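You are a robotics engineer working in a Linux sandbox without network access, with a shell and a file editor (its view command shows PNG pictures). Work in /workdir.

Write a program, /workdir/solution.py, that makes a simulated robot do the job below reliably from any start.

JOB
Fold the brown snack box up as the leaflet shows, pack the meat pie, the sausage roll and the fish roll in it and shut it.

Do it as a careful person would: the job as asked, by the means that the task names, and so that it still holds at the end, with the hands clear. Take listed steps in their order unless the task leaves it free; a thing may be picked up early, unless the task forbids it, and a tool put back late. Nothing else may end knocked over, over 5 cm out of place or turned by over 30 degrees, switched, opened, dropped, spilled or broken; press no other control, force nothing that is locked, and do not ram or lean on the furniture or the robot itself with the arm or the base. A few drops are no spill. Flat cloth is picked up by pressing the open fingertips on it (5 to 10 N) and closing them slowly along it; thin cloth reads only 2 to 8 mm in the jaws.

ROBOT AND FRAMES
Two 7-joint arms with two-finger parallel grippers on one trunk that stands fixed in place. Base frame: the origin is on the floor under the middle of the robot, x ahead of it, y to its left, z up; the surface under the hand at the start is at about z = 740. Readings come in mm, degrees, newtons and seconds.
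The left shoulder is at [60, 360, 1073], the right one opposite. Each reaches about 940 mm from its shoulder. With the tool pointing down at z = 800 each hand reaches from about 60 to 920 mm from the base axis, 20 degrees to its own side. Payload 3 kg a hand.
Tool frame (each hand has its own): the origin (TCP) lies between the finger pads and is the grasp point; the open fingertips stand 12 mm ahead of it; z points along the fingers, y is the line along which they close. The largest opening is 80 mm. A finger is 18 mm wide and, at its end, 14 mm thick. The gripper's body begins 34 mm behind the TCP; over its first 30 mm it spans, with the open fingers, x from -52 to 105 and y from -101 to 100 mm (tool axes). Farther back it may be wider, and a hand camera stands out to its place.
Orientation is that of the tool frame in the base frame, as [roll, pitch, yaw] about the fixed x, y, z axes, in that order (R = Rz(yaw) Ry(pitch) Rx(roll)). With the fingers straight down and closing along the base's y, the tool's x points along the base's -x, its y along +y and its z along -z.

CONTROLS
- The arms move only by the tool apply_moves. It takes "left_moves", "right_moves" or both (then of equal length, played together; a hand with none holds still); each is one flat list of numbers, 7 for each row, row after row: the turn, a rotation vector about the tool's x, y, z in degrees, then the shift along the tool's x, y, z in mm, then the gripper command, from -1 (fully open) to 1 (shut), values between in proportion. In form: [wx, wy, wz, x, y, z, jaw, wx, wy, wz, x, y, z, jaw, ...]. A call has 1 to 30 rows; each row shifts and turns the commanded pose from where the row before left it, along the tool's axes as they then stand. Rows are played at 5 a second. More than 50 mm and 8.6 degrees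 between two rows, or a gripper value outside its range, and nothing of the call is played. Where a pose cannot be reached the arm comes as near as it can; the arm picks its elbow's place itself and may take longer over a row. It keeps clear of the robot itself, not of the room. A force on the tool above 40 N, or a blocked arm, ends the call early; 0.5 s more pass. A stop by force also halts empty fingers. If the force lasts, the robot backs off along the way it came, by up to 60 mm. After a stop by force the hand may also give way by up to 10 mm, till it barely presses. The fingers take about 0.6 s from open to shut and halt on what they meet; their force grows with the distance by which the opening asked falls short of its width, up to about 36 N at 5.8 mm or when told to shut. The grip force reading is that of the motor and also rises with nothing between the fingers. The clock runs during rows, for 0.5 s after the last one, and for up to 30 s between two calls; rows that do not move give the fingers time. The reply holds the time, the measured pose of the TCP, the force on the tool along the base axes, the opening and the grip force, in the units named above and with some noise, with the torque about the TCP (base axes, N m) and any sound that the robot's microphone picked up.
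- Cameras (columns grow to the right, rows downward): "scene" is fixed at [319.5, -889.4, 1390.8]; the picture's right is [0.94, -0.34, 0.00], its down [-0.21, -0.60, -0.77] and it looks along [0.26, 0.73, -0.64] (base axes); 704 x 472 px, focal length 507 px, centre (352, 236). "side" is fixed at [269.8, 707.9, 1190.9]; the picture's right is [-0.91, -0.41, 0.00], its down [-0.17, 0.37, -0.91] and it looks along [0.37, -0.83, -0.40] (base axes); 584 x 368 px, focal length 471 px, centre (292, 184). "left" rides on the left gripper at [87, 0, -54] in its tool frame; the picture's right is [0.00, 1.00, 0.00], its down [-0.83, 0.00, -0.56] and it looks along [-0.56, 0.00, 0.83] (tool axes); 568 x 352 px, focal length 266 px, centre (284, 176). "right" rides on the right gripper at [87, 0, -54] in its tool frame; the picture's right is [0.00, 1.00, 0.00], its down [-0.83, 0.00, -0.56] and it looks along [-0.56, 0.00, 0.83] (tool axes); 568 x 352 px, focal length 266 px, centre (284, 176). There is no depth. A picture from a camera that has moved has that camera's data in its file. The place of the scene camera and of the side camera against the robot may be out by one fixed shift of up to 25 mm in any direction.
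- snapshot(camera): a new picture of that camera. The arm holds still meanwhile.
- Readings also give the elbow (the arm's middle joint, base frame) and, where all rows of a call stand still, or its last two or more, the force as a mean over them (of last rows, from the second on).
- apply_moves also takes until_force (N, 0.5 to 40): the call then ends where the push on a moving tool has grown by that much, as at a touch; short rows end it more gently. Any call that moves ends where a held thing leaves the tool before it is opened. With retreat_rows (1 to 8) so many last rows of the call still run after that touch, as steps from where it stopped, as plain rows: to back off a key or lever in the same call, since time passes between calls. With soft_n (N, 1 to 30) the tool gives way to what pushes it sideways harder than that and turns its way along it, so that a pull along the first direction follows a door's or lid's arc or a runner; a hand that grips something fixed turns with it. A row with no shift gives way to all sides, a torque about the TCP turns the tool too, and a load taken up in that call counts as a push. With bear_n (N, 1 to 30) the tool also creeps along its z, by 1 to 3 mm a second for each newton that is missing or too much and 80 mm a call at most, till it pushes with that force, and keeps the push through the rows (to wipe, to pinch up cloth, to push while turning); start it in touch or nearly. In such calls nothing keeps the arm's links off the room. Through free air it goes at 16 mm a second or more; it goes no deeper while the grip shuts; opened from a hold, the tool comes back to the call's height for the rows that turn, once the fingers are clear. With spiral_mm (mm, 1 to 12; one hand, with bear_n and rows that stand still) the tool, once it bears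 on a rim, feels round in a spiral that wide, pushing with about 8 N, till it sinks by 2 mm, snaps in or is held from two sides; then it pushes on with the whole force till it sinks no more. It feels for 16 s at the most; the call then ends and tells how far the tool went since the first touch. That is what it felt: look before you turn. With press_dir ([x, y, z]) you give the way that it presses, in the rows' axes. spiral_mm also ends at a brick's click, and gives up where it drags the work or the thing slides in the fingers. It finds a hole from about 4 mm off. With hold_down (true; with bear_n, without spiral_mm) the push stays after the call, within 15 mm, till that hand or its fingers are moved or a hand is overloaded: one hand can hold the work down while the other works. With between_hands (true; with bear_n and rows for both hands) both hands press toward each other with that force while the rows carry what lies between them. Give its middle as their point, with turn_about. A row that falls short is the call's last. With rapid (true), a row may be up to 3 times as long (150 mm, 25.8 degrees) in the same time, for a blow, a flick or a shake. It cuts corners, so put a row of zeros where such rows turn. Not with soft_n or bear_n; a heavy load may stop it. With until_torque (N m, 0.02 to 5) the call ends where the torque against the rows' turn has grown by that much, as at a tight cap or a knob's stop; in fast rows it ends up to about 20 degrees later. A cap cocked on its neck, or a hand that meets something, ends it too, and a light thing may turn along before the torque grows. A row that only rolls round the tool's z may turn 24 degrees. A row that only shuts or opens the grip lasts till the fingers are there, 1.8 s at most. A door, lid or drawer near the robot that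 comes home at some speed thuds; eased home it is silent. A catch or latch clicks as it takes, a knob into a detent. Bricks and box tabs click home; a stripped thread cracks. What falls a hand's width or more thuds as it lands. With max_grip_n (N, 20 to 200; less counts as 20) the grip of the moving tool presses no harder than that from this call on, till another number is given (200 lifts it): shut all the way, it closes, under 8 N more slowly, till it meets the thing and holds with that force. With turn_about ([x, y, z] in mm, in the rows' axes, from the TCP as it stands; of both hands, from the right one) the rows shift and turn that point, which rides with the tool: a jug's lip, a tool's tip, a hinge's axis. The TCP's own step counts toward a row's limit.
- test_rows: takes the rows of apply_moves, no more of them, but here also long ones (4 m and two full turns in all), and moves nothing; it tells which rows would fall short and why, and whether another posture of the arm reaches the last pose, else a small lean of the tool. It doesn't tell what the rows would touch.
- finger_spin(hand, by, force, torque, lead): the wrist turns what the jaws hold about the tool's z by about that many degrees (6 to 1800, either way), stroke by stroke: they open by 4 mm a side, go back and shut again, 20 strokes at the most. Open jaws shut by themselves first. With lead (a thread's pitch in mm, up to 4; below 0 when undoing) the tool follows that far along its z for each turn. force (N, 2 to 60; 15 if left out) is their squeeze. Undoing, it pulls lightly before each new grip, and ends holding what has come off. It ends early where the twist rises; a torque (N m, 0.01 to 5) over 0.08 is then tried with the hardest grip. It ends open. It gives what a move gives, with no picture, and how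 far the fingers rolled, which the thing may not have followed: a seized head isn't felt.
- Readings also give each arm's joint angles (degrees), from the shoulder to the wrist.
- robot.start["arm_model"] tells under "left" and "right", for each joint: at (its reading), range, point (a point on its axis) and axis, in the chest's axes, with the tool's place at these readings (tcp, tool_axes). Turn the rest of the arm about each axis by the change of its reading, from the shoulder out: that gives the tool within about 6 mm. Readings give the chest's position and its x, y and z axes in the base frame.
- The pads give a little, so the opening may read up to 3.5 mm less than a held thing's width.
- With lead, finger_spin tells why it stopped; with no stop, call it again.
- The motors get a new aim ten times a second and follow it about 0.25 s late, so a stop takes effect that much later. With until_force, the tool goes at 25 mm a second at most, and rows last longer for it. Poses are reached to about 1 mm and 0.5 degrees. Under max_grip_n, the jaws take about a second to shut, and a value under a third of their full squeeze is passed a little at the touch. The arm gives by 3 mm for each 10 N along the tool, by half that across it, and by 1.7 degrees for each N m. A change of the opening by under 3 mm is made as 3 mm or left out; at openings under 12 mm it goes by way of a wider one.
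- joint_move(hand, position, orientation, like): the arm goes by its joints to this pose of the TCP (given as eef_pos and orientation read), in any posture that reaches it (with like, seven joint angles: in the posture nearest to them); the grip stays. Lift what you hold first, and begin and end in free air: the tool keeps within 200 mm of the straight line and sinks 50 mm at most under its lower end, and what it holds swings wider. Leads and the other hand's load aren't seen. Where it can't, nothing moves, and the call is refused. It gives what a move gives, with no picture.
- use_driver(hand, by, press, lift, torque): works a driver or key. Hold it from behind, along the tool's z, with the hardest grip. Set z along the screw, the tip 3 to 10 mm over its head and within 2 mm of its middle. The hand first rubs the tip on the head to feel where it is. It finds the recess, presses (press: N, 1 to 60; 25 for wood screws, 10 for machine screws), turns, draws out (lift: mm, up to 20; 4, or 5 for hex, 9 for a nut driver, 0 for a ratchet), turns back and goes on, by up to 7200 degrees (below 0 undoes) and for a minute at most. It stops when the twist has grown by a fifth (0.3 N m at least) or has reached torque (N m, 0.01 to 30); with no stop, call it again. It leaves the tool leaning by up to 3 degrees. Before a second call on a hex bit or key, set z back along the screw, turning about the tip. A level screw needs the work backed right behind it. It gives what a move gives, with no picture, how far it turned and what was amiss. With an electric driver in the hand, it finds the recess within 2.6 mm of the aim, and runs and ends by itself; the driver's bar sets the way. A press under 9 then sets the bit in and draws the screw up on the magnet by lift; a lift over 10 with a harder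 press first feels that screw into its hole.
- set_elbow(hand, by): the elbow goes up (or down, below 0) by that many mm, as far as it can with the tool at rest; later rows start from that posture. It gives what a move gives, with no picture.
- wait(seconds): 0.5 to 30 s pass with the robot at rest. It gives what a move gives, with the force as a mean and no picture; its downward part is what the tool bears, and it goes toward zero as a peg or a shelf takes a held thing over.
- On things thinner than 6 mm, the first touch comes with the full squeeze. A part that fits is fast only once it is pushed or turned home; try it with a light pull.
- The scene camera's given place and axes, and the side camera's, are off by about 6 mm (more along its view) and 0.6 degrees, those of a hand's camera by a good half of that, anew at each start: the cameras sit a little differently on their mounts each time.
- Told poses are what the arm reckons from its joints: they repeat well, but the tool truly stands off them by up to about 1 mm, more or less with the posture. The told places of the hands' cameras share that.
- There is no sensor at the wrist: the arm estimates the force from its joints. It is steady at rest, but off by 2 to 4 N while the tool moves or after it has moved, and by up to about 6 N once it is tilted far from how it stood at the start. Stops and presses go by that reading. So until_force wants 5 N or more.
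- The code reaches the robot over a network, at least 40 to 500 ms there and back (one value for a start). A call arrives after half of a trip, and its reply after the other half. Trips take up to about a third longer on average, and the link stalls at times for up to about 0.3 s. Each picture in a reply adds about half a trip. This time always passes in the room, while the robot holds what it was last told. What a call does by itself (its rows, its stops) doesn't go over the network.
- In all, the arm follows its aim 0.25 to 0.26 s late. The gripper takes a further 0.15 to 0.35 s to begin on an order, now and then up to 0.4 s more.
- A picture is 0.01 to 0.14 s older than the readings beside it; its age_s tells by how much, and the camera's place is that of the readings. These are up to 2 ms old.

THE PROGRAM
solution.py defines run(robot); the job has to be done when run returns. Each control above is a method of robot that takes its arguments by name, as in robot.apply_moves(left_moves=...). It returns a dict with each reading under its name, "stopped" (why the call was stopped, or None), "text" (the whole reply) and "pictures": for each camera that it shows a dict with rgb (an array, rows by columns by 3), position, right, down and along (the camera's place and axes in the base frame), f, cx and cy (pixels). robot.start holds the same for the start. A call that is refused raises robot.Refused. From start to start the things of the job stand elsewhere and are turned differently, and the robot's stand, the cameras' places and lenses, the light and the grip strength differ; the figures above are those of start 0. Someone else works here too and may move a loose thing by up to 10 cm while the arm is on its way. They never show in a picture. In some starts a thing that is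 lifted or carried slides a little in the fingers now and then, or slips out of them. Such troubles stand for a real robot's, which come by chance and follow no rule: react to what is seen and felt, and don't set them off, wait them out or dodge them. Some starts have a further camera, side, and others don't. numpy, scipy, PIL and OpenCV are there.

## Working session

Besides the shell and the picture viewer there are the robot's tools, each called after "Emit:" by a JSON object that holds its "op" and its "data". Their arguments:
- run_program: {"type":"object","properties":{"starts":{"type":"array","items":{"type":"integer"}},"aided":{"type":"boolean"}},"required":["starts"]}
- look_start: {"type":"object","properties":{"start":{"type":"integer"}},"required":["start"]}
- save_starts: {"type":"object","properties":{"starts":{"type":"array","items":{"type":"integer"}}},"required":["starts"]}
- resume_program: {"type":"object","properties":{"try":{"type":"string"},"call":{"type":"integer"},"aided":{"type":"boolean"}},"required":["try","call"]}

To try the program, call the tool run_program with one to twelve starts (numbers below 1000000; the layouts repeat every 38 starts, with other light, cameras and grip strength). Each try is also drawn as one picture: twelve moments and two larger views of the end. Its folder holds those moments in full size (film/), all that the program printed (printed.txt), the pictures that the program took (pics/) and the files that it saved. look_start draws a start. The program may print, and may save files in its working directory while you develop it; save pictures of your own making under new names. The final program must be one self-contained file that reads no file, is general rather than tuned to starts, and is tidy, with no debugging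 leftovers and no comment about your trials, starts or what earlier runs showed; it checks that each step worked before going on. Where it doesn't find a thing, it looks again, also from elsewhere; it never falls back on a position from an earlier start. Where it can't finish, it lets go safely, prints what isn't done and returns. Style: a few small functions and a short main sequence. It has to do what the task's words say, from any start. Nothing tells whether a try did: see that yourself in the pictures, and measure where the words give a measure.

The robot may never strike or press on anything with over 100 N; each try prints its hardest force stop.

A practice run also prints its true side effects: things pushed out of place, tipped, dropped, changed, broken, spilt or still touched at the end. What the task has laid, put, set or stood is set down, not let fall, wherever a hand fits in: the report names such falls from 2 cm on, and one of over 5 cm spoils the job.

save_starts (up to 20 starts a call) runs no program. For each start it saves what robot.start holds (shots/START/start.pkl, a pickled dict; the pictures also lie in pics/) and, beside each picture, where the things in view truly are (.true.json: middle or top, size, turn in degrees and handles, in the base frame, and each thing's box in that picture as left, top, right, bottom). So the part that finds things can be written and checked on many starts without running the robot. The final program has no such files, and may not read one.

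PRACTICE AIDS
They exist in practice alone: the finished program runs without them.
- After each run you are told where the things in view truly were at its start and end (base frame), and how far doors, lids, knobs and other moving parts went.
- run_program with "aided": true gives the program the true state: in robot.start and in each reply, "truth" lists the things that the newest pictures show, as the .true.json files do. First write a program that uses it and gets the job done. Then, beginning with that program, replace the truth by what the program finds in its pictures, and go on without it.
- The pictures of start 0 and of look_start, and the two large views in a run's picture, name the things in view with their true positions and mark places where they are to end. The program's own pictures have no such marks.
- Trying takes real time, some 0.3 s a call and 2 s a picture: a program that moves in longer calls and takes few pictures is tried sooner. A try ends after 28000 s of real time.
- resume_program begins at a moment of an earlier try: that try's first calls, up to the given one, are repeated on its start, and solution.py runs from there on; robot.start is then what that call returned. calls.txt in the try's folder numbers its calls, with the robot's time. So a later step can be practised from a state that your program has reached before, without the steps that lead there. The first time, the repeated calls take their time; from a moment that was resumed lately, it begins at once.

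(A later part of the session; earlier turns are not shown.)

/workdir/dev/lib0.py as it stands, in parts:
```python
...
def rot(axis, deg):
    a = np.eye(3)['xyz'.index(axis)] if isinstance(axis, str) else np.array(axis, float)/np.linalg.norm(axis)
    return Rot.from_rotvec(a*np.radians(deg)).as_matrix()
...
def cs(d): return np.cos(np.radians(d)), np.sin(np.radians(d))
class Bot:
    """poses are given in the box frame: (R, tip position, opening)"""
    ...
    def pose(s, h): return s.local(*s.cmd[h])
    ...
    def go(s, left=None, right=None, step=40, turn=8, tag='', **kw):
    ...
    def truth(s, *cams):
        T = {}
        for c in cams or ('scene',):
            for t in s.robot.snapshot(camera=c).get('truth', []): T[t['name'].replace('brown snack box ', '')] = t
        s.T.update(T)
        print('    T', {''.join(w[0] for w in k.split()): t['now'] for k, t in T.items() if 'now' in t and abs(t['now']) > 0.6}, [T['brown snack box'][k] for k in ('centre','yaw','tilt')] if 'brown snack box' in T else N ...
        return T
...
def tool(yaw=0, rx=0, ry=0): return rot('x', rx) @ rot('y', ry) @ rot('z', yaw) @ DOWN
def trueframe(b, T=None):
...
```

Emit:
{"op": "run_program", "data": {"starts": [5], "aided": true}}

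```text
start 5: the program ran to its end; ended at 38 s after 25 calls; force stops 0; side effects: snack box is still touched; picture: runs/013_start5/film.png
truly, at the start (base frame, mm): brown snack box middle [650.0, 5.0, 741.0], turned 149.0 degrees; meat pie middle [466.0, 334.0, 753.0], turned -9.0 degrees; brown snack box inside top [649.0, 3.0, 743.0], turned 149.0 degrees; sausage roll middle [494.0, 210.0, 753.0], turned -108.0 degrees; fish roll middle [610.0, 278.0, 752.0], turned -15.0 degrees; brown snack box right back ear middle [486.0, -40.0, 741.0], turned to 0.0 degrees (shut 90.0, open 0.0); brown snack box right lid wing middle [432.0, -150.0, 741.0], turned to 0.0 degrees (shut 90.0, open 0.0); brown snack box back wall middle [587.0, -101.0, 741.0], turned to -0.0 degrees (shut 90.0, open 0.0); brown snack box right side middle [549.0, 65.0, 741.0], turned to 0.0 degrees (shut 90.0, open 0.0); brown snack box lid middle [527.0, -202.0, 741.0], turned to 0.0 degrees (shut 90.0, open 0.0); brown snack box left back ear middle [689.0, -161.0, 741.0], turned to 0.0 degrees (shut 90.0, open 0.0); brown snack box right front ear middle [612.0, 170.0, 741.0], turned to -0.0 degrees (shut 90.0, open 0.0); brown snack box left lid wing middle [617.0, -261.0, 741.0], turned to 0.0 degrees (shut 90.0, open 0.0); brown snack box lid flap middle [468.0, -300.0, 741.0], turned to 0.0 degrees (shut 90.0, open 0.0); brown snack box left side middle [752.0, -56.0, 741.0], turned to 0.0 degrees (shut 90.0, open 0.0); brown snack box front wall middle [714.0, 111.0, 741.0], turned to -0.0 degrees (shut 90.0, open 0.0)
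truly, at the end (base frame, mm): brown snack box middle [657.0, 3.0, 741.0], turned 149.0 degrees; meat pie middle [466.0, 334.0, 753.0], turned -9.0 degrees; brown snack box inside top [656.0, 2.0, 743.0], turned 149.0 degrees; sausage roll middle [494.0, 210.0, 753.0], turned -108.0 degrees; fish roll middle [610.0, 278.0, 752.0], turned -15.0 degrees; brown snack box left side middle [758.0, -58.0, 742.0], turned to 0.2 degrees (shut 90.0, open 0.0); brown snack box right side middle [555.0, 64.0, 743.0], turned to 3.2 degrees (shut 90.0, open 0.0); brown snack box left front ear middle [821.0, 47.0, 742.0], turned to 0.0 degrees (shut 90.0, open 0.0); brown snack box right back ear middle [492.0, -41.0, 743.0], turned to 0.0 degrees (shut 90.0, open 0.0); brown snack box right front ear middle [619.0, 169.0, 743.0], turned to -0.0 degrees (shut 90.0, open 0.0); brown snack box left back ear middle [695.0, -163.0, 742.0], turned to 0.1 degrees (shut 90.0, open 0.0); brown snack box front wall middle [720.0, 109.0, 742.0], turned to 0.0 degrees (shut 90.0, open 0.0); brown snack box back wall middle [593.0, -103.0, 741.0], turned to 0.1 degrees (shut 90.0, open 0.0); brown snack box wall top middle [735.0, 134.0, 742.0], turned to -0.0 degrees (shut 90.0, open 0.0); brown snack box inner wall middle [751.0, 159.0, 742.0], turned to -0.0 degrees (shut 90.0, open 0.0); brown snack box left lid wing middle [623.0, -262.0, 742.0], turned to 0.0 degrees (shut 90.0, open 0.0)
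truly, parts that move: brown snack box right back ear turns from 90 (shut) to 0 (open) degrees: 0 at the start, 0 to 0 on the way, 0 at the end; brown snack box right lid wing turns from 90 (shut) to 0 (open) degrees: 0 at the start, 0 to 0 on the way, -0 at the end; brown snack box back wall turns from 90 (shut) to 0 (open) degrees: -0 at the start, -0 to 0.1 on the way, 0.1 at the end; brown snack box right side turns from 90 (shut) to 0 (open) degrees: 0 at the start, 0 to 13.9 on the way, 3.2 at the end; brown snack box lid turns from 90 (shut) to 0 (open) degrees: 0 at the start, 0 to 0 on the way, 0 at the end; brown snack box left back ear turns from 90 (shut) to 0 (open) degrees: 0 at the start, 0 to 0.1 on the way, 0.1 at the end; brown snack box right front ear turns from 90 (shut) to 0 (open) degrees: -0 at the start, -0 to -0 on the way, -0 at the end; brown snack box left lid wing turns from 90 (shut) to 0 (open) degrees: 0 at the start, 0 to 0 on the way, 0 at the end
frame [650.4   5. ] -30.8
[4.7]  L p[-200.3   -0.2   99.7] e[-0.3 -0.2 -0.3] F[-0.7  0.6 -0.3] op 0.0 22.1 R p[60.2 -0.5 60.8] e[ 0.2 -0.5  0.8] F[-0.1  1.2  0.7] op 60.0 0.1
[6.0]  L p[-157.8   -0.1    7.8] e[ 0.2 -0.1 -0.2] F[-0.2  0.1  0.8] op 0.0 21.7 R p[59.6  0.   8.9] e[-0.4  0.   0.9] F[-0.4  0.6  0.3] op 60.0 0.1
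[9.7]  R p[60.7  0.9  5.2] e[ 0.7  0.9 12.2] F[-7.2 -7.  24.8] op 60.0 0.3
[10.6]  L p[-157.3   -0.2    3.1] e[-0.3 -0.2  0.1] F[-0.7  1.3  1.2] op 0.0 21.5
[12.2]  L p[-157.2    0.2    0.1] e[-0.2  0.2  0.1] F[-0.6  0.6  0.7] op 0.0 21.9
[16.0]  L p[-152.2   -0.    -0.2] e[-2.5 -0.  -0.2] F[-5.9  1.9  0.1] op 0.0 21.6
[17.4]  L p[-152.     0.     4.2] e[-2.6  0.  -1.8] F[-5.4  1.4 -2.5] op 0.0 22.0
    T {'rs': 4.2} [[652.0, 5.0, 741.0], 149.0, 0]
[19.3]  L p[-147.9   -0.2   12.9] e[ 0.1 -0.2  0.2] F[-0.9  1.8 -1.1] op 0.0 21.8
    T {} [[653.0, 5.0, 741.0], 149.0, 0]
[21.2]  L p[-165.     0.7   20. ] e[0.  0.7 0. ] F[ 0.5  2.6 -0.4] op 0.0 22.0
    T {} [[653.0, 5.0, 741.0], 149.0, 0]
frame [652.8   5. ] -31.0
[22.4]  L p[-156.2    0.6    2.6] e[ 0.8  0.6 -0.4] F[0.2 1.8 0.7] op 0.0 21.6
[24.1]  L p[-156.7    0.6    0. ] e[0.3 0.6 0. ] F[0.6 1.5 1.1] op 0.0 21.8
[29.0]  L p[-151.5    0.7   -0.3] e[-4.8  0.7 -0.3] F[-15.2   0.7   5.4] op 0.0 22.0
[30.5]  L p[-151.2    0.6    2.5] e[-4.9  0.6 -3.1] F[-12.    1.9  -1.9] op 0.0 22.3
    T {'rs': 3.0} [[655.0, 4.0, 741.0], 149.0, 0]
[32.3]  L p[-150.     1.1    8.5] e[-4.9  1.1 -3.5] F[-11.8   2.   -3. ] op 0.0 22.1
    T {'rs': 9.2} [[656.0, 4.0, 741.0], 149.0, 0]
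[34.0]  L p[-148.4    0.3   13.9] e[-5.4  0.3 -4.2] F[-14.    1.5  -2.1] op 0.0 22.0
    T {'rs': 13.9} [[656.0, 3.0, 741.0], 149.0, 0]
[36.2]  L p[-138.     0.4   25.6] e[ 0.3  0.4 -0.9] F[-1.1  1.9 -0.7] op 0.0 21.5
    T {'rs': 3.2} [[657.0, 3.0, 741.0], 149.0, 0]
[37.4]  L p[-164.     0.5   19.2] e[ 1.   0.5 -0.8] F[0.4 2.2 0.3] op 0.0 21.6
    T {'rs': 3.2} [[657.0, 3.0, 741.0], 149.0, 0]
frame [656.6   3. ] -30.9
```

```bash
cd /workdir && cat > dev/e3.py <<'EOF'
def run(robot):
    b = Bot(robot); trueframe(b)
    def P(tau, g, xin=-76, z=2.7, press=0):
        # inner finger's contact at xin; tau>0 lifts the outer (-x) finger
        R = tool(90, ry=tau); c, s_ = cs(tau); k = g/2+10
        return (R, np.array([xin - k*c, 0, z + k*s_ - press]), g)
    def pinch(t0):
        b.go(right=P(t0, 66, z=8))
        b.go(right=P(t0, 66, press=6), step=0.8)
        R, p = b.pose('right')
        b.go(right=[(R, p, g) for g in (62, 62, 62, 58, 58, 58, 54, 54, 54, 50, 50, 50)])
        b.go(right=[P(t, 50, xin=-84, press=7) for t in range(0, 28, 3)]); b.truth('right')
        R, p = b.pose('right')
        b.go(right=[(R, p+[0,0,8], 50)]+[(R, p+[0,0,10], 70)]*3, step=3)
        b.go(right=P(0, 70, z=25)); T = b.truth('right', 'scene'); trueframe(b, T)
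        return T['right side']['now']
    b.go(right=P(-2.3, 66, z=100))
    pinch(-2.3)
    if pinch(0) < 10: return
    b.go(right=P(0, 80, xin=-62, z=8))
    b.go(right=P(0, 80, xin=-62, press=5), step=0.8)
    for g in (70, 60, 50, 45):
        b.go(right=[P(0, g, xin=-62, press=5)]*2, step=2); T = b.truth('right')
    for t, g in ((10, 45), (20, 45), (20, 35), (20, 25)):
        b.go(right=[P(t, g, xin=-62, press=5)]*2, step=2, turn=3); T = b.truth('right')
    b.go(right=[P(20, 25, xin=-62, press=-3)]+[P(20, 60, xin=-62, press=-3)]*3, step=3); T = b.truth('right')
EOF
cat dev/lib0.py dev/e3.py > solution.py
```

```text
(no output)
```

Emit:
{"op": "run_program", "data": {"starts": [0], "aided": true}}

```text
start 0: the program ran to its end; ended at 54 s after 39 calls; force stops 2, the hardest at 40 N; side effects: snack box right side is still touched; picture: runs/014_start0/film.png
truly, at the start (base frame, mm): brown snack box middle [600.0, -181.0, 741.0], turned 175.0 degrees; meat pie middle [554.0, 151.0, 753.0], turned 83.0 degrees; brown snack box inside top [600.0, -183.0, 743.0], turned 175.0 degrees; sausage roll middle [784.0, 65.0, 753.0], turned 99.0 degrees; fish roll middle [585.0, 277.0, 752.0], turned -7.0 degrees; brown snack box back wall middle [591.0, -304.0, 741.0], turned to -0.0 degrees (shut 90.0, open 0.0); brown snack box right back ear middle [473.0, -294.0, 741.0], turned to 0.0 degrees (shut 90.0, open 0.0); brown snack box lid middle [581.0, -421.0, 741.0], turned to 0.0 degrees (shut 90.0, open 0.0); brown snack box right lid wing middle [473.0, -416.0, 741.0], turned to 0.0 degrees (shut 90.0, open 0.0); brown snack box right side middle [483.0, -171.0, 741.0], turned to 0.0 degrees (shut 90.0, open 0.0); brown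 snack box left back ear middle [708.0, -312.0, 741.0], turned to 0.0 degrees (shut 90.0, open 0.0); brown snack box left lid wing middle [689.0, -433.0, 741.0], turned to 0.0 degrees (shut 90.0, open 0.0); brown snack box left side middle [718.0, -190.0, 741.0], turned to 0.0 degrees (shut 90.0, open 0.0); brown snack box lid flap middle [572.0, -534.0, 741.0], turned to 0.0 degrees (shut 90.0, open 0.0); brown snack box front wall middle [610.0, -58.0, 741.0], turned to -0.0 degrees (shut 90.0, open 0.0); brown snack box right front ear middle [493.0, -49.0, 741.0], turned to -0.0 degrees (shut 90.0, open 0.0)
truly, at the end (base frame, mm): brown snack box middle [661.0, -189.0, 741.0], turned 174.0 degrees; meat pie middle [554.0, 151.0, 753.0], turned 83.0 degrees; brown snack box inside top [661.0, -190.0, 743.0], turned 174.0 degrees; sausage roll middle [784.0, 65.0, 753.0], turned 99.0 degrees; fish roll middle [585.0, 277.0, 752.0], turned -7.0 degrees; brown snack box right side middle [544.0, -176.0, 746.0], turned to 9.8 degrees (shut 90.0, open 0.0); brown snack box right back ear middle [532.0, -298.0, 746.0], turned to 0.1 degrees (shut 90.0, open 0.0); brown snack box right front ear middle [557.0, -55.0, 746.0], turned to -0.0 degrees (shut 90.0, open 0.0); brown snack box back wall middle [649.0, -311.0, 741.0], turned to 0.0 degrees (shut 90.0, open 0.0); brown snack box front wall middle [674.0, -66.0, 742.0], turned to 0.2 degrees (shut 90.0, open 0.0); brown snack box wall top middle [677.0, -36.0, 742.0], turned to -0.1 degrees (shut 90.0, open 0.0); brown snack box inner wall middle [680.0, -7.0, 742.0], turned to -0.1 degrees (shut 90.0, open 0.0); brown snack box right lid wing middle [529.0, -421.0, 742.0], turned to 0.4 degrees (shut 90.0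, open 0.0); brown snack box left side middle [779.0, -201.0, 742.0], turned to 0.2 degrees (shut 90.0, open 0.0); brown snack box lid middle [636.0, -429.0, 741.0], turned to -0.0 degrees (shut 90.0, open 0.0); brown snack box left back ear middle [766.0, -323.0, 742.0], turned to 0.2 degrees (shut 90.0, open 0.0)
truly, parts that move: brown snack box back wall turns from 90 (shut) to 0 (open) degrees: -0 at the start, -0 to 1.4 on the way, 0 at the end; brown snack box right back ear turns from 90 (shut) to 0 (open) degrees: 0 at the start, 0 to 0.1 on the way, 0.1 at the end; brown snack box lid turns from 90 (shut) to 0 (open) degrees: 0 at the start, 0 to 0 on the way, -0 at the end; brown snack box right lid wing turns from 90 (shut) to 0 (open) degrees: 0 at the start, 0 to 0.4 on the way, 0.4 at the end; brown snack box right side turns from 90 (shut) to 0 (open) degrees: 0 at the start, 0 to 33 on the way, 9.8 at the end; brown snack box left back ear turns from 90 (shut) to 0 (open) degrees: 0 at the start, 0 to 0.2 on the way, 0.2 at the end; brown snack box left lid wing turns from 90 (shut) to 0 (open) degrees: 0 at the start, 0 to 0 on the way, 0 at the end; brown snack box left side turns from 90 (shut) to 0 (open) degrees: 0 at the start, 0 to 0.2 on the way, 0.2 at the end
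4    0.6   23.6] e[0.8 0.6 2.1] F[-1.7  0.4  8.8] op 68.6 0.1
[17.4]  R p[-120.    -0.2   24.9] e[ 1.  -0.2 -0.1] F[0.1 0.9 0.3] op 69.6 0.0
    T {'rs': 3.0} [[608.0, -182.0, 741.0], 175.0, 0]
frame [ 607.8 -182.4] -5.2
[19.1]  R p[-118.5   -0.1    7.6] e[ 0.5 -0.1 -0.4] F[1.9 1.3 0.9] op 65.7 0.0
[22.7]  R p[-117.7    0.3    2.1] e[1.3 0.3 5.4] F[-3.9 -0.6 16.6] op 64.7 0.1
[26.6]  R p[-117.2    0.6    2.2] e[1.8 0.6 5.5] F[-1.7 -1.6 16.5] op 52.1 7.5
[29.2]  R p[-112.1    0.9   18. ] e[3.1 0.9 6.4] F[-6.2 -0.8 21.2] op 50.5 0.9
    T {'rs': 33.0} [[609.0, -183.0, 741.0], 175.0, 0]
[31.2]  R p[-114.     0.5   23.8] e[1.2 0.5 2.2] F[-2.2  0.6  9.4] op 68.6 0.1
[32.6]  R p[-120.2    0.2   23.5] e[ 0.8  0.2 -1.5] F[ 0.8  1.  -0.3] op 70.0 0.1
    T {'rs': 11.3} [[617.0, -185.0, 741.0], 174.0, 0]
frame [ 616.7 -185. ] -5.8
[34.2]  R p[-110.8   -0.3    6.2] e[ 1.2 -0.3 -1.8] F[1.  1.3 0.8] op 79.9 0.1
[37.5]  R p[-110.5    0.2    1.9] e[1.5 0.2 4.2] F[-1.1 -4.  14.3] op 79.5 0.1
[38.9]  R p[-105.7    1.1    2.2] e[1.3 1.1 4.5] F[-5.7 -0.4 14.2] op 71.0 2.2
    T {'rs': 11.4} [[619.0, -183.0, 741.0], 174.0, 0]
[40.5]  R p[-101.     1.8    2.3] e[1.  1.8 4.6] F[-8.   0.4 17.3] op 61.7 5.5
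    T {'rs': 12.1} [[628.0, -185.0, 741.0], 174.0, 0]
[41.7]  R p[-98.5   1.6   3.3] e[0. 0. 0.] F[-1.2  1.   2.1] op 49.5 0.1 stopped in row 3 (right hand): the force on the tool passed its limit at 40 N (the readings are from after the stop); the commanded pose is now the measured one
    T {'rs': 13.0, 'fw': 0.7} [[637.0, -187.0, 741.0], 174.0, 0]
[43.5]  R p[-94.3   2.1   3.8] e[0.2 2.1 6.1] F[-6.5  2.2 16.6] op 45.5 3.4
    T {'rs': 13.7} [[643.0, -187.0, 741.0], 174.0, 0]
[45.3]  R p[-92.7   2.    8.6] e[1.3 2.  5.2] F[-4.4  1.5 14.4] op 45.5 4.1
    T {'rs': 23.0} [[643.0, -187.0, 741.0], 174.0, 0]
[47.1]  R p[-91.    2.2  13.9] e[1.5 2.2 5. ] F[-3.9  4.  12.3] op 45.5 3.3
    T {'rs': 32.3} [[643.0, -187.0, 741.0], 174.0, 0]
[48.5]  R p[-89.3   1.5  14.2] e[0. 0. 0.] F[-1.1  2.7 -1.6] op 35.3 0.1 stopped in row 4 (right hand): the force on the tool passed its limit at 40 N (the readings are from after the stop); the commanded pose is now the measured one
    T {'rs': 13.1} [[654.0, -189.0, 741.0], 173.0, 0]
[50.7]  R p[-82.7   0.9  10.6] e[0.5 0.9 5.2] F[-5.3  1.  12.7] op 23.4 0.1
    T {'rs': 4.6, 'bw': 1.4} [[658.0, -190.0, 748.0], 173.0, 4]
[53.7]  R p[-98.8   0.2  20.3] e[0.8 0.2 1. ] F[1.2 1.1 0.7] op 60.1 0.1
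    T {'rs': 9.8} [[661.0, -189.0, 741.0], 174.0, 0]
```

```bash
cd /workdir && grep -n "T {" -B1 runs/014_start0/printed.txt | head -4; cat >> dev/lib0.py <<'EOF'
class Crease:
    """frame on a crease: X points out over the flat panel, Z up"""
    def __init__(s, x, y, psi): s.o = np.array([x, y, 0.]); s.Q = rot('z', psi); s.psi = psi
    def at(s, yaw, lean, p, *g):
        # yaw in the box frame; lean>0 tips the tool's top outward
        return (s.Q @ rot('y', lean) @ s.Q.T @ tool(yaw), s.o + s.Q @ np.array(p, float), *g)
def pinch(b, h, C, yaw, L, t0, a, tmax=27, press=7):
    def P(tau, g, xin, z=2.7):
        c, s_ = cs(tau); k = g/2+10
        return C.at(yaw, -tau, [xin + k*c, 0, z + k*s_], g)
    g0 = min(80, L + a - 10 + 7)
    b.go(**{h: P(t0, g0, -a, 20)})
    b.go(**{h: P(t0, g0, -a, 6)}, step=5)
    b.go(**{h: P(t0, g0, -a, 2.7-press)}, step=0.8)
    R, p = b.pose(h)
    g1 = L + a - 10 - 4
    b.go(**{h: [(R, p, g) for g in np.repeat(np.linspace(g0, g1, 4)[1:], 2)]})
    x1 = -a + (g0-g1)/2
    way = []
    for t in np.arange(3, tmax+1, 3):
        c, s_ = cs(t); d = a*(1-c) + L - np.sqrt(L*L-(a*s_)**2)
        g = g1 - 3*np.ceil(d/3-0.2)
        way.append(P(t, g, x1, 2.7-press))
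    b.go(**{h: way}); b.truth(h)
    R, p = b.pose(h)
    b.go(**{h: [(R, p+[0,0,15])]}, step=3)
    b.go(**{h: P(0, g0, -a, 60)})
EOF
cat > dev/e5.py <<'EOF'
def run(robot):
    b = Bot(robot); trueframe(b)
    C = Crease(-91.5, -30, 180)
    b.go(right=C.at(90, 0, [20, 0, 100], 70))
    for i in range(4):
        pinch(b, 'right', C, 90, 53.2, -2.3 if i == 0 else -1, 14 if i == 0 else 28)
        T = b.truth('right', 'scene'); trueframe(b, T)
        if T['right side']['now'] > 9: break
    else: return
    RH = tool(180, rx=-15)
    b.go(left=[(tool(-90), [60, 250, 200], 0), (RH, [65, 70, 60], 0)], right=C.at(0, 25, [90, -20, 60], 0))
    b.go(left=(RH, [65, 70, 9]), right=C.at(0, 25, [70, -20, 8]))
    b.go(left=(RH, [65, 70, -5]), step=0.8)
    def at(phi):
        # leading tip corner of the closed fingers on the wall's outer face
        lean = np.interp(phi, [0, 60, 100], [25, 25, 0]); c, s_ = cs(phi); r = np.interp(phi, [0, 20, 60, 130], [50, 48, 40, 36])
        lc, ls = cs(lean)
        return C.at(0, lean, [r*c + 1.35*s_ + 9*lc, -20, 1.35 + r*s_ - 1.35*c - 9*ls])
    b.go(right=C.at(0, 25, [66, -20, 4.5]), step=1)
    b.go(right=at(11), step=1); b.truth('right')
    lo = 14
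    for hi in (30, 60, 90, 105, 120, 130):
        b.go(right=[at(a) for a in np.arange(lo, hi+1, 4)]+[at(hi)], step=4); b.truth('right')
        lo = max(14, hi-35)
        b.go(right=[at(a) for a in np.arange(hi, lo, -5)]+[at(lo)], step=6); b.truth('right')
    robot.wait(seconds=30); b.truth('right')
EOF
cat dev/lib0.py dev/e5.py > solution.py
```

```text
6-[14.0]  R p[-112.1    1.2   18. ] e[3.1 1.2 6.4] F[-2.1 -0.1 18.6] op 48.5 0.1
7:    T {'rs': 3.0} [[601.0, -180.0, 741.0], 175.0, 0]
--
9-[17.4]  R p[-120.    -0.2   24.9] e[ 1.  -0.2 -0.1] F[0.1 0.9 0.3] op 69.6 0.0
```

Emit:
{"op": "run_program", "data": {"starts": [18], "aided": true}}

```text
start 18: the program ran to its end; ended at 126 s after 63 calls; force stops 1, the hardest at 40 N; side effects: snack box is still touched; snack box right side is still touched; picture: runs/015_start18/film.png
truly, at the start (base frame, mm): brown snack box middle [546.0, -108.0, 741.0], turned 180.0 degrees; meat pie middle [449.0, 214.0, 753.0], turned 61.0 degrees; brown snack box inside top [546.0, -110.0, 743.0], turned 180.0 degrees; sausage roll middle [597.0, 192.0, 753.0], turned 77.0 degrees; fish roll middle [654.0, 291.0, 752.0], turned 3.0 degrees; brown snack box right side middle [428.0, -107.0, 741.0], turned to 0.0 degrees (shut 90.0, open 0.0); brown snack box front wall middle [547.0, 15.0, 741.0], turned to -0.0 degrees (shut 90.0, open 0.0); brown snack box right front ear middle [429.0, 15.0, 741.0], turned to -0.0 degrees (shut 90.0, open 0.0); brown snack box back wall middle [545.0, -231.0, 741.0], turned to -0.0 degrees (shut 90.0, open 0.0); brown snack box inner wall middle [547.0, 75.0, 741.0], turned to -0.0 degrees (shut 90.0, open 0.0); brown snack box wall top middle [547.0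, 45.0, 741.0], turned to -0.0 degrees (shut 90.0, open 0.0); brown snack box left side middle [664.0, -109.0, 741.0], turned to 0.0 degrees (shut 90.0, open 0.0); brown snack box right back ear middle [427.0, -230.0, 741.0], turned to 0.0 degrees (shut 90.0, open 0.0); brown snack box left front ear middle [665.0, 14.0, 741.0], turned to -0.0 degrees (shut 90.0, open 0.0); brown snack box left back ear middle [663.0, -231.0, 741.0], turned to 0.0 degrees (shut 90.0, open 0.0); brown snack box lid middle [544.0, -349.0, 741.0], turned to 0.0 degrees (shut 90.0, open 0.0)
truly, at the end (base frame, mm): brown snack box middle [549.0, -111.0, 741.0], turned -176.0 degrees; meat pie middle [449.0, 214.0, 753.0], turned 61.0 degrees; brown snack box inside top [549.0, -112.0, 743.0], turned -176.0 degrees; sausage roll middle [597.0, 192.0, 753.0], turned 77.0 degrees; fish roll middle [654.0, 291.0, 752.0], turned 3.0 degrees; brown snack box right side middle [455.0, -116.0, 768.0], turned to 83.9 degrees (shut 90.0, open 0.0); brown snack box left front ear middle [659.0, 19.0, 742.0], turned to 0.1 degrees (shut 90.0, open 0.0); brown snack box front wall middle [541.0, 12.0, 742.0], turned to 0.1 degrees (shut 90.0, open 0.0); brown snack box left side middle [667.0, -104.0, 742.0], turned to 0.2 degrees (shut 90.0, open 0.0); brown snack box wall top middle [539.0, 42.0, 742.0], turned to -0.0 degrees (shut 90.0, open 0.0); brown snack box right front ear middle [447.0, 6.0, 768.0], turned to -0.0 degrees (shut 90.0, open 0.0); brown snack box right back ear middle [462.0, -239.0, 768.0], turned to 0.1 degrees (shut 90.0, open 0.0); brown snack box inner wall middle [538.0, 72.0, 742.0], turned to -0.0 degrees (shut 90.0, open 0.0); brown snack box back wall middle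 [556.0, -234.0, 742.0], turned to 0.0 degrees (shut 90.0, open 0.0); brown snack box left back ear middle [674.0, -226.0, 742.0], turned to 0.0 degrees (shut 90.0, open 0.0); brown snack box right lid wing middle [456.0, -362.0, 742.0], turned to 0.0 degrees (shut 90.0, open 0.0)
truly, parts that move: brown snack box right side turns from 90 (shut) to 0 (open) degrees: 0 at the start, 0 to 117.1 on the way, 83.9 at the end; brown snack box front wall turns from 90 (shut) to 0 (open) degrees: -0 at the start, -0 to 0.1 on the way, 0.1 at the end; brown snack box right front ear turns from 90 (shut) to 0 (open) degrees: -0 at the start, -0 to -0 on the way, -0 at the end; brown snack box back wall turns from 90 (shut) to 0 (open) degrees: -0 at the start, -0 to 0.1 on the way, 0 at the end; brown snack box inner wall turns from 90 (shut) to 0 (open) degrees: -0 at the start, -0 to -0 on the way, -0 at the end; brown snack box wall top turns from 90 (shut) to 0 (open) degrees: -0 at the start, -0 to -0 on the way, -0 at the end; brown snack box left side turns from 90 (shut) to 0 (open) degrees: 0 at the start, 0 to 0.2 on the way, 0.2 at the end; brown snack box right back ear turns from 90 (shut) to 0 (open) degrees: 0 at the start, 0 to 0.1 on the way, 0.1 at the end
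9.8   29.1] e[ 0.8  0.2 -0. ] F[-0.9  0.9  1.6] op 61.0 0.1
[45.0]  R p[-112.3  -30.    59.9] e[ 0.3 -0.  -0.1] F[ 0.2 -0.9 -1.2] op 78.0 0.0
    T {'rs': 19.5} [[540.0, -106.0, 741.0], 180.0, 0]
frame [ 540.4 -106. ] -0.1
[50.8]  L p[64.4 70.  60.6] e[-0.6 -0.   0.6] F[ 0.7  0.9 -0.2] op 0.0 20.5 R p[-181.5   -9.6   60. ] e[-0.   0.4  0. ] F[ 1.8 -0.8 -1.7] op 0.0 19.7
[52.0]  L p[64.4 70.2  9.5] e[-0.6  0.2  0.5] F[ 0.6 -0.5 -1.1] op 0.0 20.6 R p[-161.6   -9.6    8. ] e[-0.1  0.4  0. ] F[ 0.1 -0.3 -2.6] op 0.0 19.7
[56.2]  L p[65.4 69.6  4.5] e[ 0.4 -0.4  9.5] F[-4.3  2.2 20.5] op 0.0 20.8
[58.1]  R p[-157.3   -9.7    4.8] e[0.2 0.3 0.3] F[ 0.4 -0.6 -3.1] op 0.0 19.5
[60.7]  R p[-147.9   -9.8    5.9] e[-0.   0.2  0.4] F[ 0.5 -1.2 -3.3] op 0.0 19.9
    T {'rs': 19.5} [[541.0, -106.0, 741.0], 180.0, 0]
[62.8]  R p[-141.6  -10.3   19. ] e[-1.5 -0.3 -0.4] F[-2.9 -2.1 -3.5] op 0.0 19.6
    T {'rs': 31.5} [[542.0, -106.0, 741.0], -180.0, 0]
[64.7]  R p[-147.5   -9.2    8.7] e[-0.4  0.8  0.7] F[ 1.  -0.5 -1.8] op 0.0 20.5
    T {'rs': 21.0} [[542.0, -106.0, 741.0], -180.0, 0]
[68.1]  R p[-122.9  -10.1   31.4] e[-2.1 -0.1 -0.1] F[-4.5 -2.7 -2.7] op 0.0 20.0
    T {'rs': 54.6} [[545.0, -107.0, 741.0], -179.0, 0]
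[70.5]  R p[-142.9   -9.6   16.2] e[-0.1  0.4  0. ] F[ 0.1 -0.5 -2. ] op 0.0 20.5
    T {'rs': 25.3} [[545.0, -108.0, 741.0], -179.0, 0]
[74.9]  R p[-103.3   -9.8   38.3] e[-1.5  0.2 -0.4] F[-3.   0.1 -1.1] op 0.0 20.1
    T {'rs': 80.4} [[546.0, -109.0, 741.0], -178.0, 0]
[77.3]  R p[-124.3   -9.6   30.3] e[-0.   0.4 -0. ] F[ 1.5 -1.9 -0.7] op 0.0 19.8
    T {'rs': 51.0} [[546.0, -109.0, 741.0], -178.0, 0]
[80.9]  R p[-93.1  -9.8  38.4] e[-1.   0.2  0.5] F[-4.1  0.6  3.4] op 0.0 19.4
    T {'rs': 92.7} [[547.0, -110.0, 741.0], -177.0, 0]
[83.3]  R p[-114.7   -9.9   35.2] e[0.1 0.1 0.2] F[ 2.  -1.  -2.5] op 0.0 19.8
    T {'rs': 62.8} [[548.0, -110.0, 741.0], -177.0, 0]
[86.9]  R p[-83.9  -8.6  35.9] e[-0.5  1.4  2.2] F[-4.5 -0.   3.5] op 0.0 19.8
    T {'rs': 107.1} [[548.0, -110.0, 741.0], -177.0, 0]
[89.3]  R p[-105.2  -10.    38.1] e[-0.1  0.  -0.1] F[ 2.  -2.2 -3.5] op 0.0 20.0
    T {'rs': 75.5} [[548.0, -110.0, 741.0], -177.0, 0]
[92.7]  R p[-79.2  -8.8  31.5] e[-0.8  1.2  1.7] F[-2.6  0.7  4.7] op 0.0 19.4
    T {'rs': 117.1} [[548.0, -110.0, 741.0], -177.0, 0]
[95.0]  R p[-98.6  -9.5  38.6] e[-0.1  0.5 -0.2] F[ 1.4 -1.2 -1.7] op 0.0 20.0
    T {'rs': 84.0} [[549.0, -111.0, 741.0], -177.0, 0]
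    T {'rs': 83.9} [[549.0, -111.0, 741.0], -176.0, 0]
```

```bash
cd /workdir; ls; ls dev runs; cat dev/lib0.py; cat dev/e5.py
```

```text
dev
pics
runs
shots
solution.py
start0
dev:
e1.py
e2.py
e3.py
e4.py
e5.py
handprof.py
l002.png
l004.png
l007.png
l009.png
l011.png
l014.png
l016.png
l018.png
l021.png
lib0.py
m_a.png
m_b.png
m_c.png
mont.py
o014.png
o016.png
o018.png
o021.png
ortho.py
summ.py
t.png
t2.png

runs:
003_start0
004_start0
005_start0
006_start0
007_start0
008_start0
009_start0
010_start0
011_start0
012_start5
013_start5
014_start0
015_start18
import numpy as np, pickle, time
from scipy.spatial.transform import Rotation as Rot
np.set_printoptions(precision=1, suppress=True, linewidth=170)
DOWN = np.diag([-1., 1, -1])
CAM = np.array([87., 0, -54])
HANDS = ('left', 'right')
def rot(axis, deg):
    a = np.eye(3)['xyz'.index(axis)] if isinstance(axis, str) else np.array(axis, float)/np.linalg.norm(axis)
    return Rot.from_rotvec(a*np.radians(deg)).as_matrix()
def jaw(mm): return float(np.clip(1-mm/40, -1, 1))
def cs(d): return np.cos(np.radians(d)), np.sin(np.radians(d))
class Bot:
    """poses are given in the box frame: (R, tip position, opening)"""
    def __init__(s, robot):
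        s.robot = robot; s.r = robot.start
        s.open = {h: (0 if s.r[h+'_opening']<6 else round(s.r[h+'_opening'])) for h in HANDS}
        s.cmd = {h: s.meas(h) for h in HANDS}
        s.F = (np.eye(3), np.zeros(3)); s.T = {}
    def frame(s, x, y, th): s.F = (rot('z', th), np.array([x, y, 740.]))
    def meas(s, h):
        return Rot.from_euler('xyz', s.r[h+'_orientation'], degrees=True).as_matrix(), np.array(s.r[h+'_eef_pos'], float)
    def local(s, R, p): return s.F[0].T @ R, s.F[0].T @ (p + 12*R[:,2] - s.F[1])
    def pose(s, h): return s.local(*s.cmd[h])
    def world(s, R, p):
        R = s.F[0] @ R
        return R, s.F[0] @ np.array(p, float) + s.F[1] - 12*R[:,2]
    def plan(s, ways, step, turn):
        cur = dict(s.cmd); op = dict(s.open); out = []
        for i in range(max(len(w) for w in ways.values())):
            seg = {}; n = 1
            for h, way in ways.items():
                w_ = way[min(i, len(way)-1)]
                R1, p1 = s.world(w_[0], w_[1]); R0, p0 = cur[h]
                w = Rot.from_matrix(R0.T @ R1).as_rotvec()
                n = int(max(n, np.ceil(np.linalg.norm(p1-p0)/step-1e-6), np.ceil(np.degrees(np.linalg.norm(w))/turn-1e-6)))
                seg[h] = (R0, p0, w, p1, w_[2] if len(w_) > 2 else op[h]); cur[h] = (R1, p1); op[h] = seg[h][4]
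            for k in range(1, n+1):
                out.append({h: (R0 @ Rot.from_rotvec(w*k/n).as_matrix(), p0+(p1-p0)*k/n, o) for h, (R0, p0, w, p1, o) in seg.items()})
        return out
    def rows(s, chunk):
        args = {}
        for h in chunk[0]:
            R0, p0 = s.cmd[h]; rows = []
            for c in chunk:
                R, p, o = c[h]
                rows += list(Rot.from_matrix(R0.T @ R).as_rotvec(degrees=True)) + list(R0.T @ (p-p0)) + [jaw(o)]
                R0, p0 = R, p
            args[h+'_moves'] = [float(v) for v in rows]
        return args
    def log(s, hs, tag=''):
        r = s.r
        extra = [l for l in r['text'].split('\n') if not l.startswith(('clock','left_','right_','chest','stops so')) and 'joints allow' not in l]
        o = f"[{r['clock']:.1f}] {tag}"
        for h in hs:
            p = s.local(*s.meas(h))[1]
            o += f" {h[0].upper()} p{p} e{p-s.pose(h)[1]} F{s.F[0].T@np.array(r[h+'_force'])} op {r[h+'_opening']} {r[h+'_finger_force']}"
        print(o, *extra)
    def go(s, left=None, right=None, step=40, turn=8, tag='', **kw):
        ways = {h: ([w] if isinstance(w, tuple) else w) for h, w in (('left', left), ('right', right)) if w is not None}
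        plan = s.plan(ways, step, turn)
        for i in range(0, len(plan), 30):
            chunk = plan[i:i+30]
            s.r = s.robot.apply_moves(**s.rows(chunk), **kw)
            t = s.r['text']; bad = False
            for h in ways:
                s.cmd[h] = chunk[-1][h][:2]; s.open[h] = chunk[-1][h][2]
                if s.r['stopped'] or 'hand out of reach' in t or 'bear_n' in kw or 'soft_n' in kw or 'now the measured' in t:
                    s.cmd[h] = s.meas(h); bad = True
            if bad: break
        s.log(ways, tag)
        return s.r
    def test(s, left=None, right=None):
        ways = {h: ([w] if isinstance(w, tuple) else w) for h, w in (('left', left), ('right', right)) if w is not None}
        r = s.robot.test_rows(**s.rows(s.plan(ways, 1e4, 1e4)))
        print('TEST', r['text'])
    def still(s, h, n=3, op=None, **kw):
        R, p = s.pose(h)
        return s.go(**{h: [(R, p, s.open[h] if op is None else op)]*n}, **kw)
    def truth(s, *cams):
        T = {}
        for c in cams or ('scene',):
            for t in s.robot.snapshot(camera=c).get('truth', []): T[t['name'].replace('brown snack box ', '')] = t
        s.T.update(T)
        print('    T', {''.join(w[0] for w in k.split()): t['now'] for k, t in T.items() if 'now' in t and abs(t['now']) > 0.6}, [T['brown snack box'][k] for k in ('centre','yaw','tilt')] if 'brown snack box' in T else None)
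        return T
    def reframe(s):
        T = s.T; c = np.array(T['brown snack box']['centre'][:2]); s.frame(c[0], c[1], T['brown snack box']['yaw']-180)
def tool(yaw=0, rx=0, ry=0): return rot('x', rx) @ rot('y', ry) @ rot('z', yaw) @ DOWN
def trueframe(b, T=None):
    T = T or {t['name'].replace('brown snack box ', ''): t for t in b.robot.start['truth']}
    c = np.array(T['brown snack box']['centre'][:2], float)
    ref = {'lid': (0,-241.3), 'back wall': (0,-123.3), 'front wall': (0,123.4), 'right side': (-118.1,0), 'left side': (118.1,0), 'lid flap': (0,-354.6), 'inner wall': (0,182.6)}
    piv = {'back wall': (0,-96.5), 'front wall': (0,96.5), 'right side': (-91.5,0), 'left side': (91.5,0)}
    A = [(0,0)]; B = [c]
    for k, v in piv.items():
        if k in T: A.append(v); B.append(T[k]['pivot'][:2])
    if 'lid' in T and abs(T['lid']['now'])<3 and abs(T.get('back wall',{'now':0})['now'])<3: A.append(ref['lid']); B.append(T['lid']['centre'][:2])
    A = np.array(A, float); B = np.array(B, float); a = A-A.mean(0); bb = B-B.mean(0)
    th = np.degrees(np.arctan2((a[:,0]*bb[:,1]-a[:,1]*bb[:,0]).sum(), (a*bb).sum())) if len(A) > 2 else (T['brown snack box']['yaw'])%360-180
    o = B.mean(0) - rot('z', th)[:2,:2] @ A.mean(0)
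    b.frame(o[0], o[1], th); print('frame', o, round(th,1))
class Crease:
    """frame on a crease: X points out over the flat panel, Z up"""
    def __init__(s, x, y, psi): s.o = np.array([x, y, 0.]); s.Q = rot('z', psi); s.psi = psi
    def at(s, yaw, lean, p, *g):
        # yaw in the box frame; lean>0 tips the tool's top outward
        return (s.Q @ rot('y', lean) @ s.Q.T @ tool(yaw), s.o + s.Q @ np.array(p, float), *g)
def pinch(b, h, C, yaw, L, t0, a, tmax=27, press=7):
    def P(tau, g, xin, z=2.7):
        c, s_ = cs(tau); k = g/2+10
        return C.at(yaw, -tau, [xin + k*c, 0, z + k*s_], g)
    g0 = min(80, L + a - 10 + 7)
    b.go(**{h: P(t0, g0, -a, 20)})
    b.go(**{h: P(t0, g0, -a, 6)}, step=5)
    b.go(**{h: P(t0, g0, -a, 2.7-press)}, step=0.8)
    R, p = b.pose(h)
    g1 = L + a - 10 - 4
    b.go(**{h: [(R, p, g) for g in np.repeat(np.linspace(g0, g1, 4)[1:], 2)]})
    x1 = -a + (g0-g1)/2
    way = []
    for t in np.arange(3, tmax+1, 3):
        c, s_ = cs(t); d = a*(1-c) + L - np.sqrt(L*L-(a*s_)**2)
        g = g1 - 3*np.ceil(d/3-0.2)
        way.append(P(t, g, x1, 2.7-press))
    b.go(**{h: way}); b.truth(h)
    R, p = b.pose(h)
    b.go(**{h: [(R, p+[0,0,15])]}, step=3)
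    b.go(**{h: P(0, g0, -a, 60)})
def run(robot):
    b = Bot(robot); trueframe(b)
    C = Crease(-91.5, -30, 180)
    b.go(right=C.at(90, 0, [20, 0, 100], 70))
    for i in range(4):
        pinch(b, 'right', C, 90, 53.2, -2.3 if i == 0 else -1, 14 if i == 0 else 28)
        T = b.truth('right', 'scene'); trueframe(b, T)
        if T['right side']['now'] > 9: break
    else: return
    RH = tool(180, rx=-15)
    b.go(left=[(tool(-90), [60, 250, 200], 0), (RH, [65, 70, 60], 0)], right=C.at(0, 25, [90, -20, 60], 0))
    b.go(left=(RH, [65, 70, 9]), right=C.at(0, 25, [70, -20, 8]))
    b.go(left=(RH, [65, 70, -5]), step=0.8)
    def at(phi):
        # leading tip corner of the closed fingers on the wall's outer face
        lean = np.interp(phi, [0, 60, 100], [25, 25, 0]); c, s_ = cs(phi); r = np.interp(phi, [0, 20, 60, 130], [50, 48, 40, 36])
        lc, ls = cs(lean)
        return C.at(0, lean, [r*c + 1.35*s_ + 9*lc, -20, 1.35 + r*s_ - 1.35*c - 9*ls])
    b.go(right=C.at(0, 25, [66, -20, 4.5]), step=1)
    b.go(right=at(11), step=1); b.truth('right')
    lo = 14
    for hi in (30, 60, 90, 105, 120, 130):
        b.go(right=[at(a) for a in np.arange(lo, hi+1, 4)]+[at(hi)], step=4); b.truth('right')
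        lo = max(14, hi-35)
        b.go(right=[at(a) for a in np.arange(hi, lo, -5)]+[at(lo)], step=6); b.truth('right')
    robot.wait(seconds=30); b.truth('right')
```

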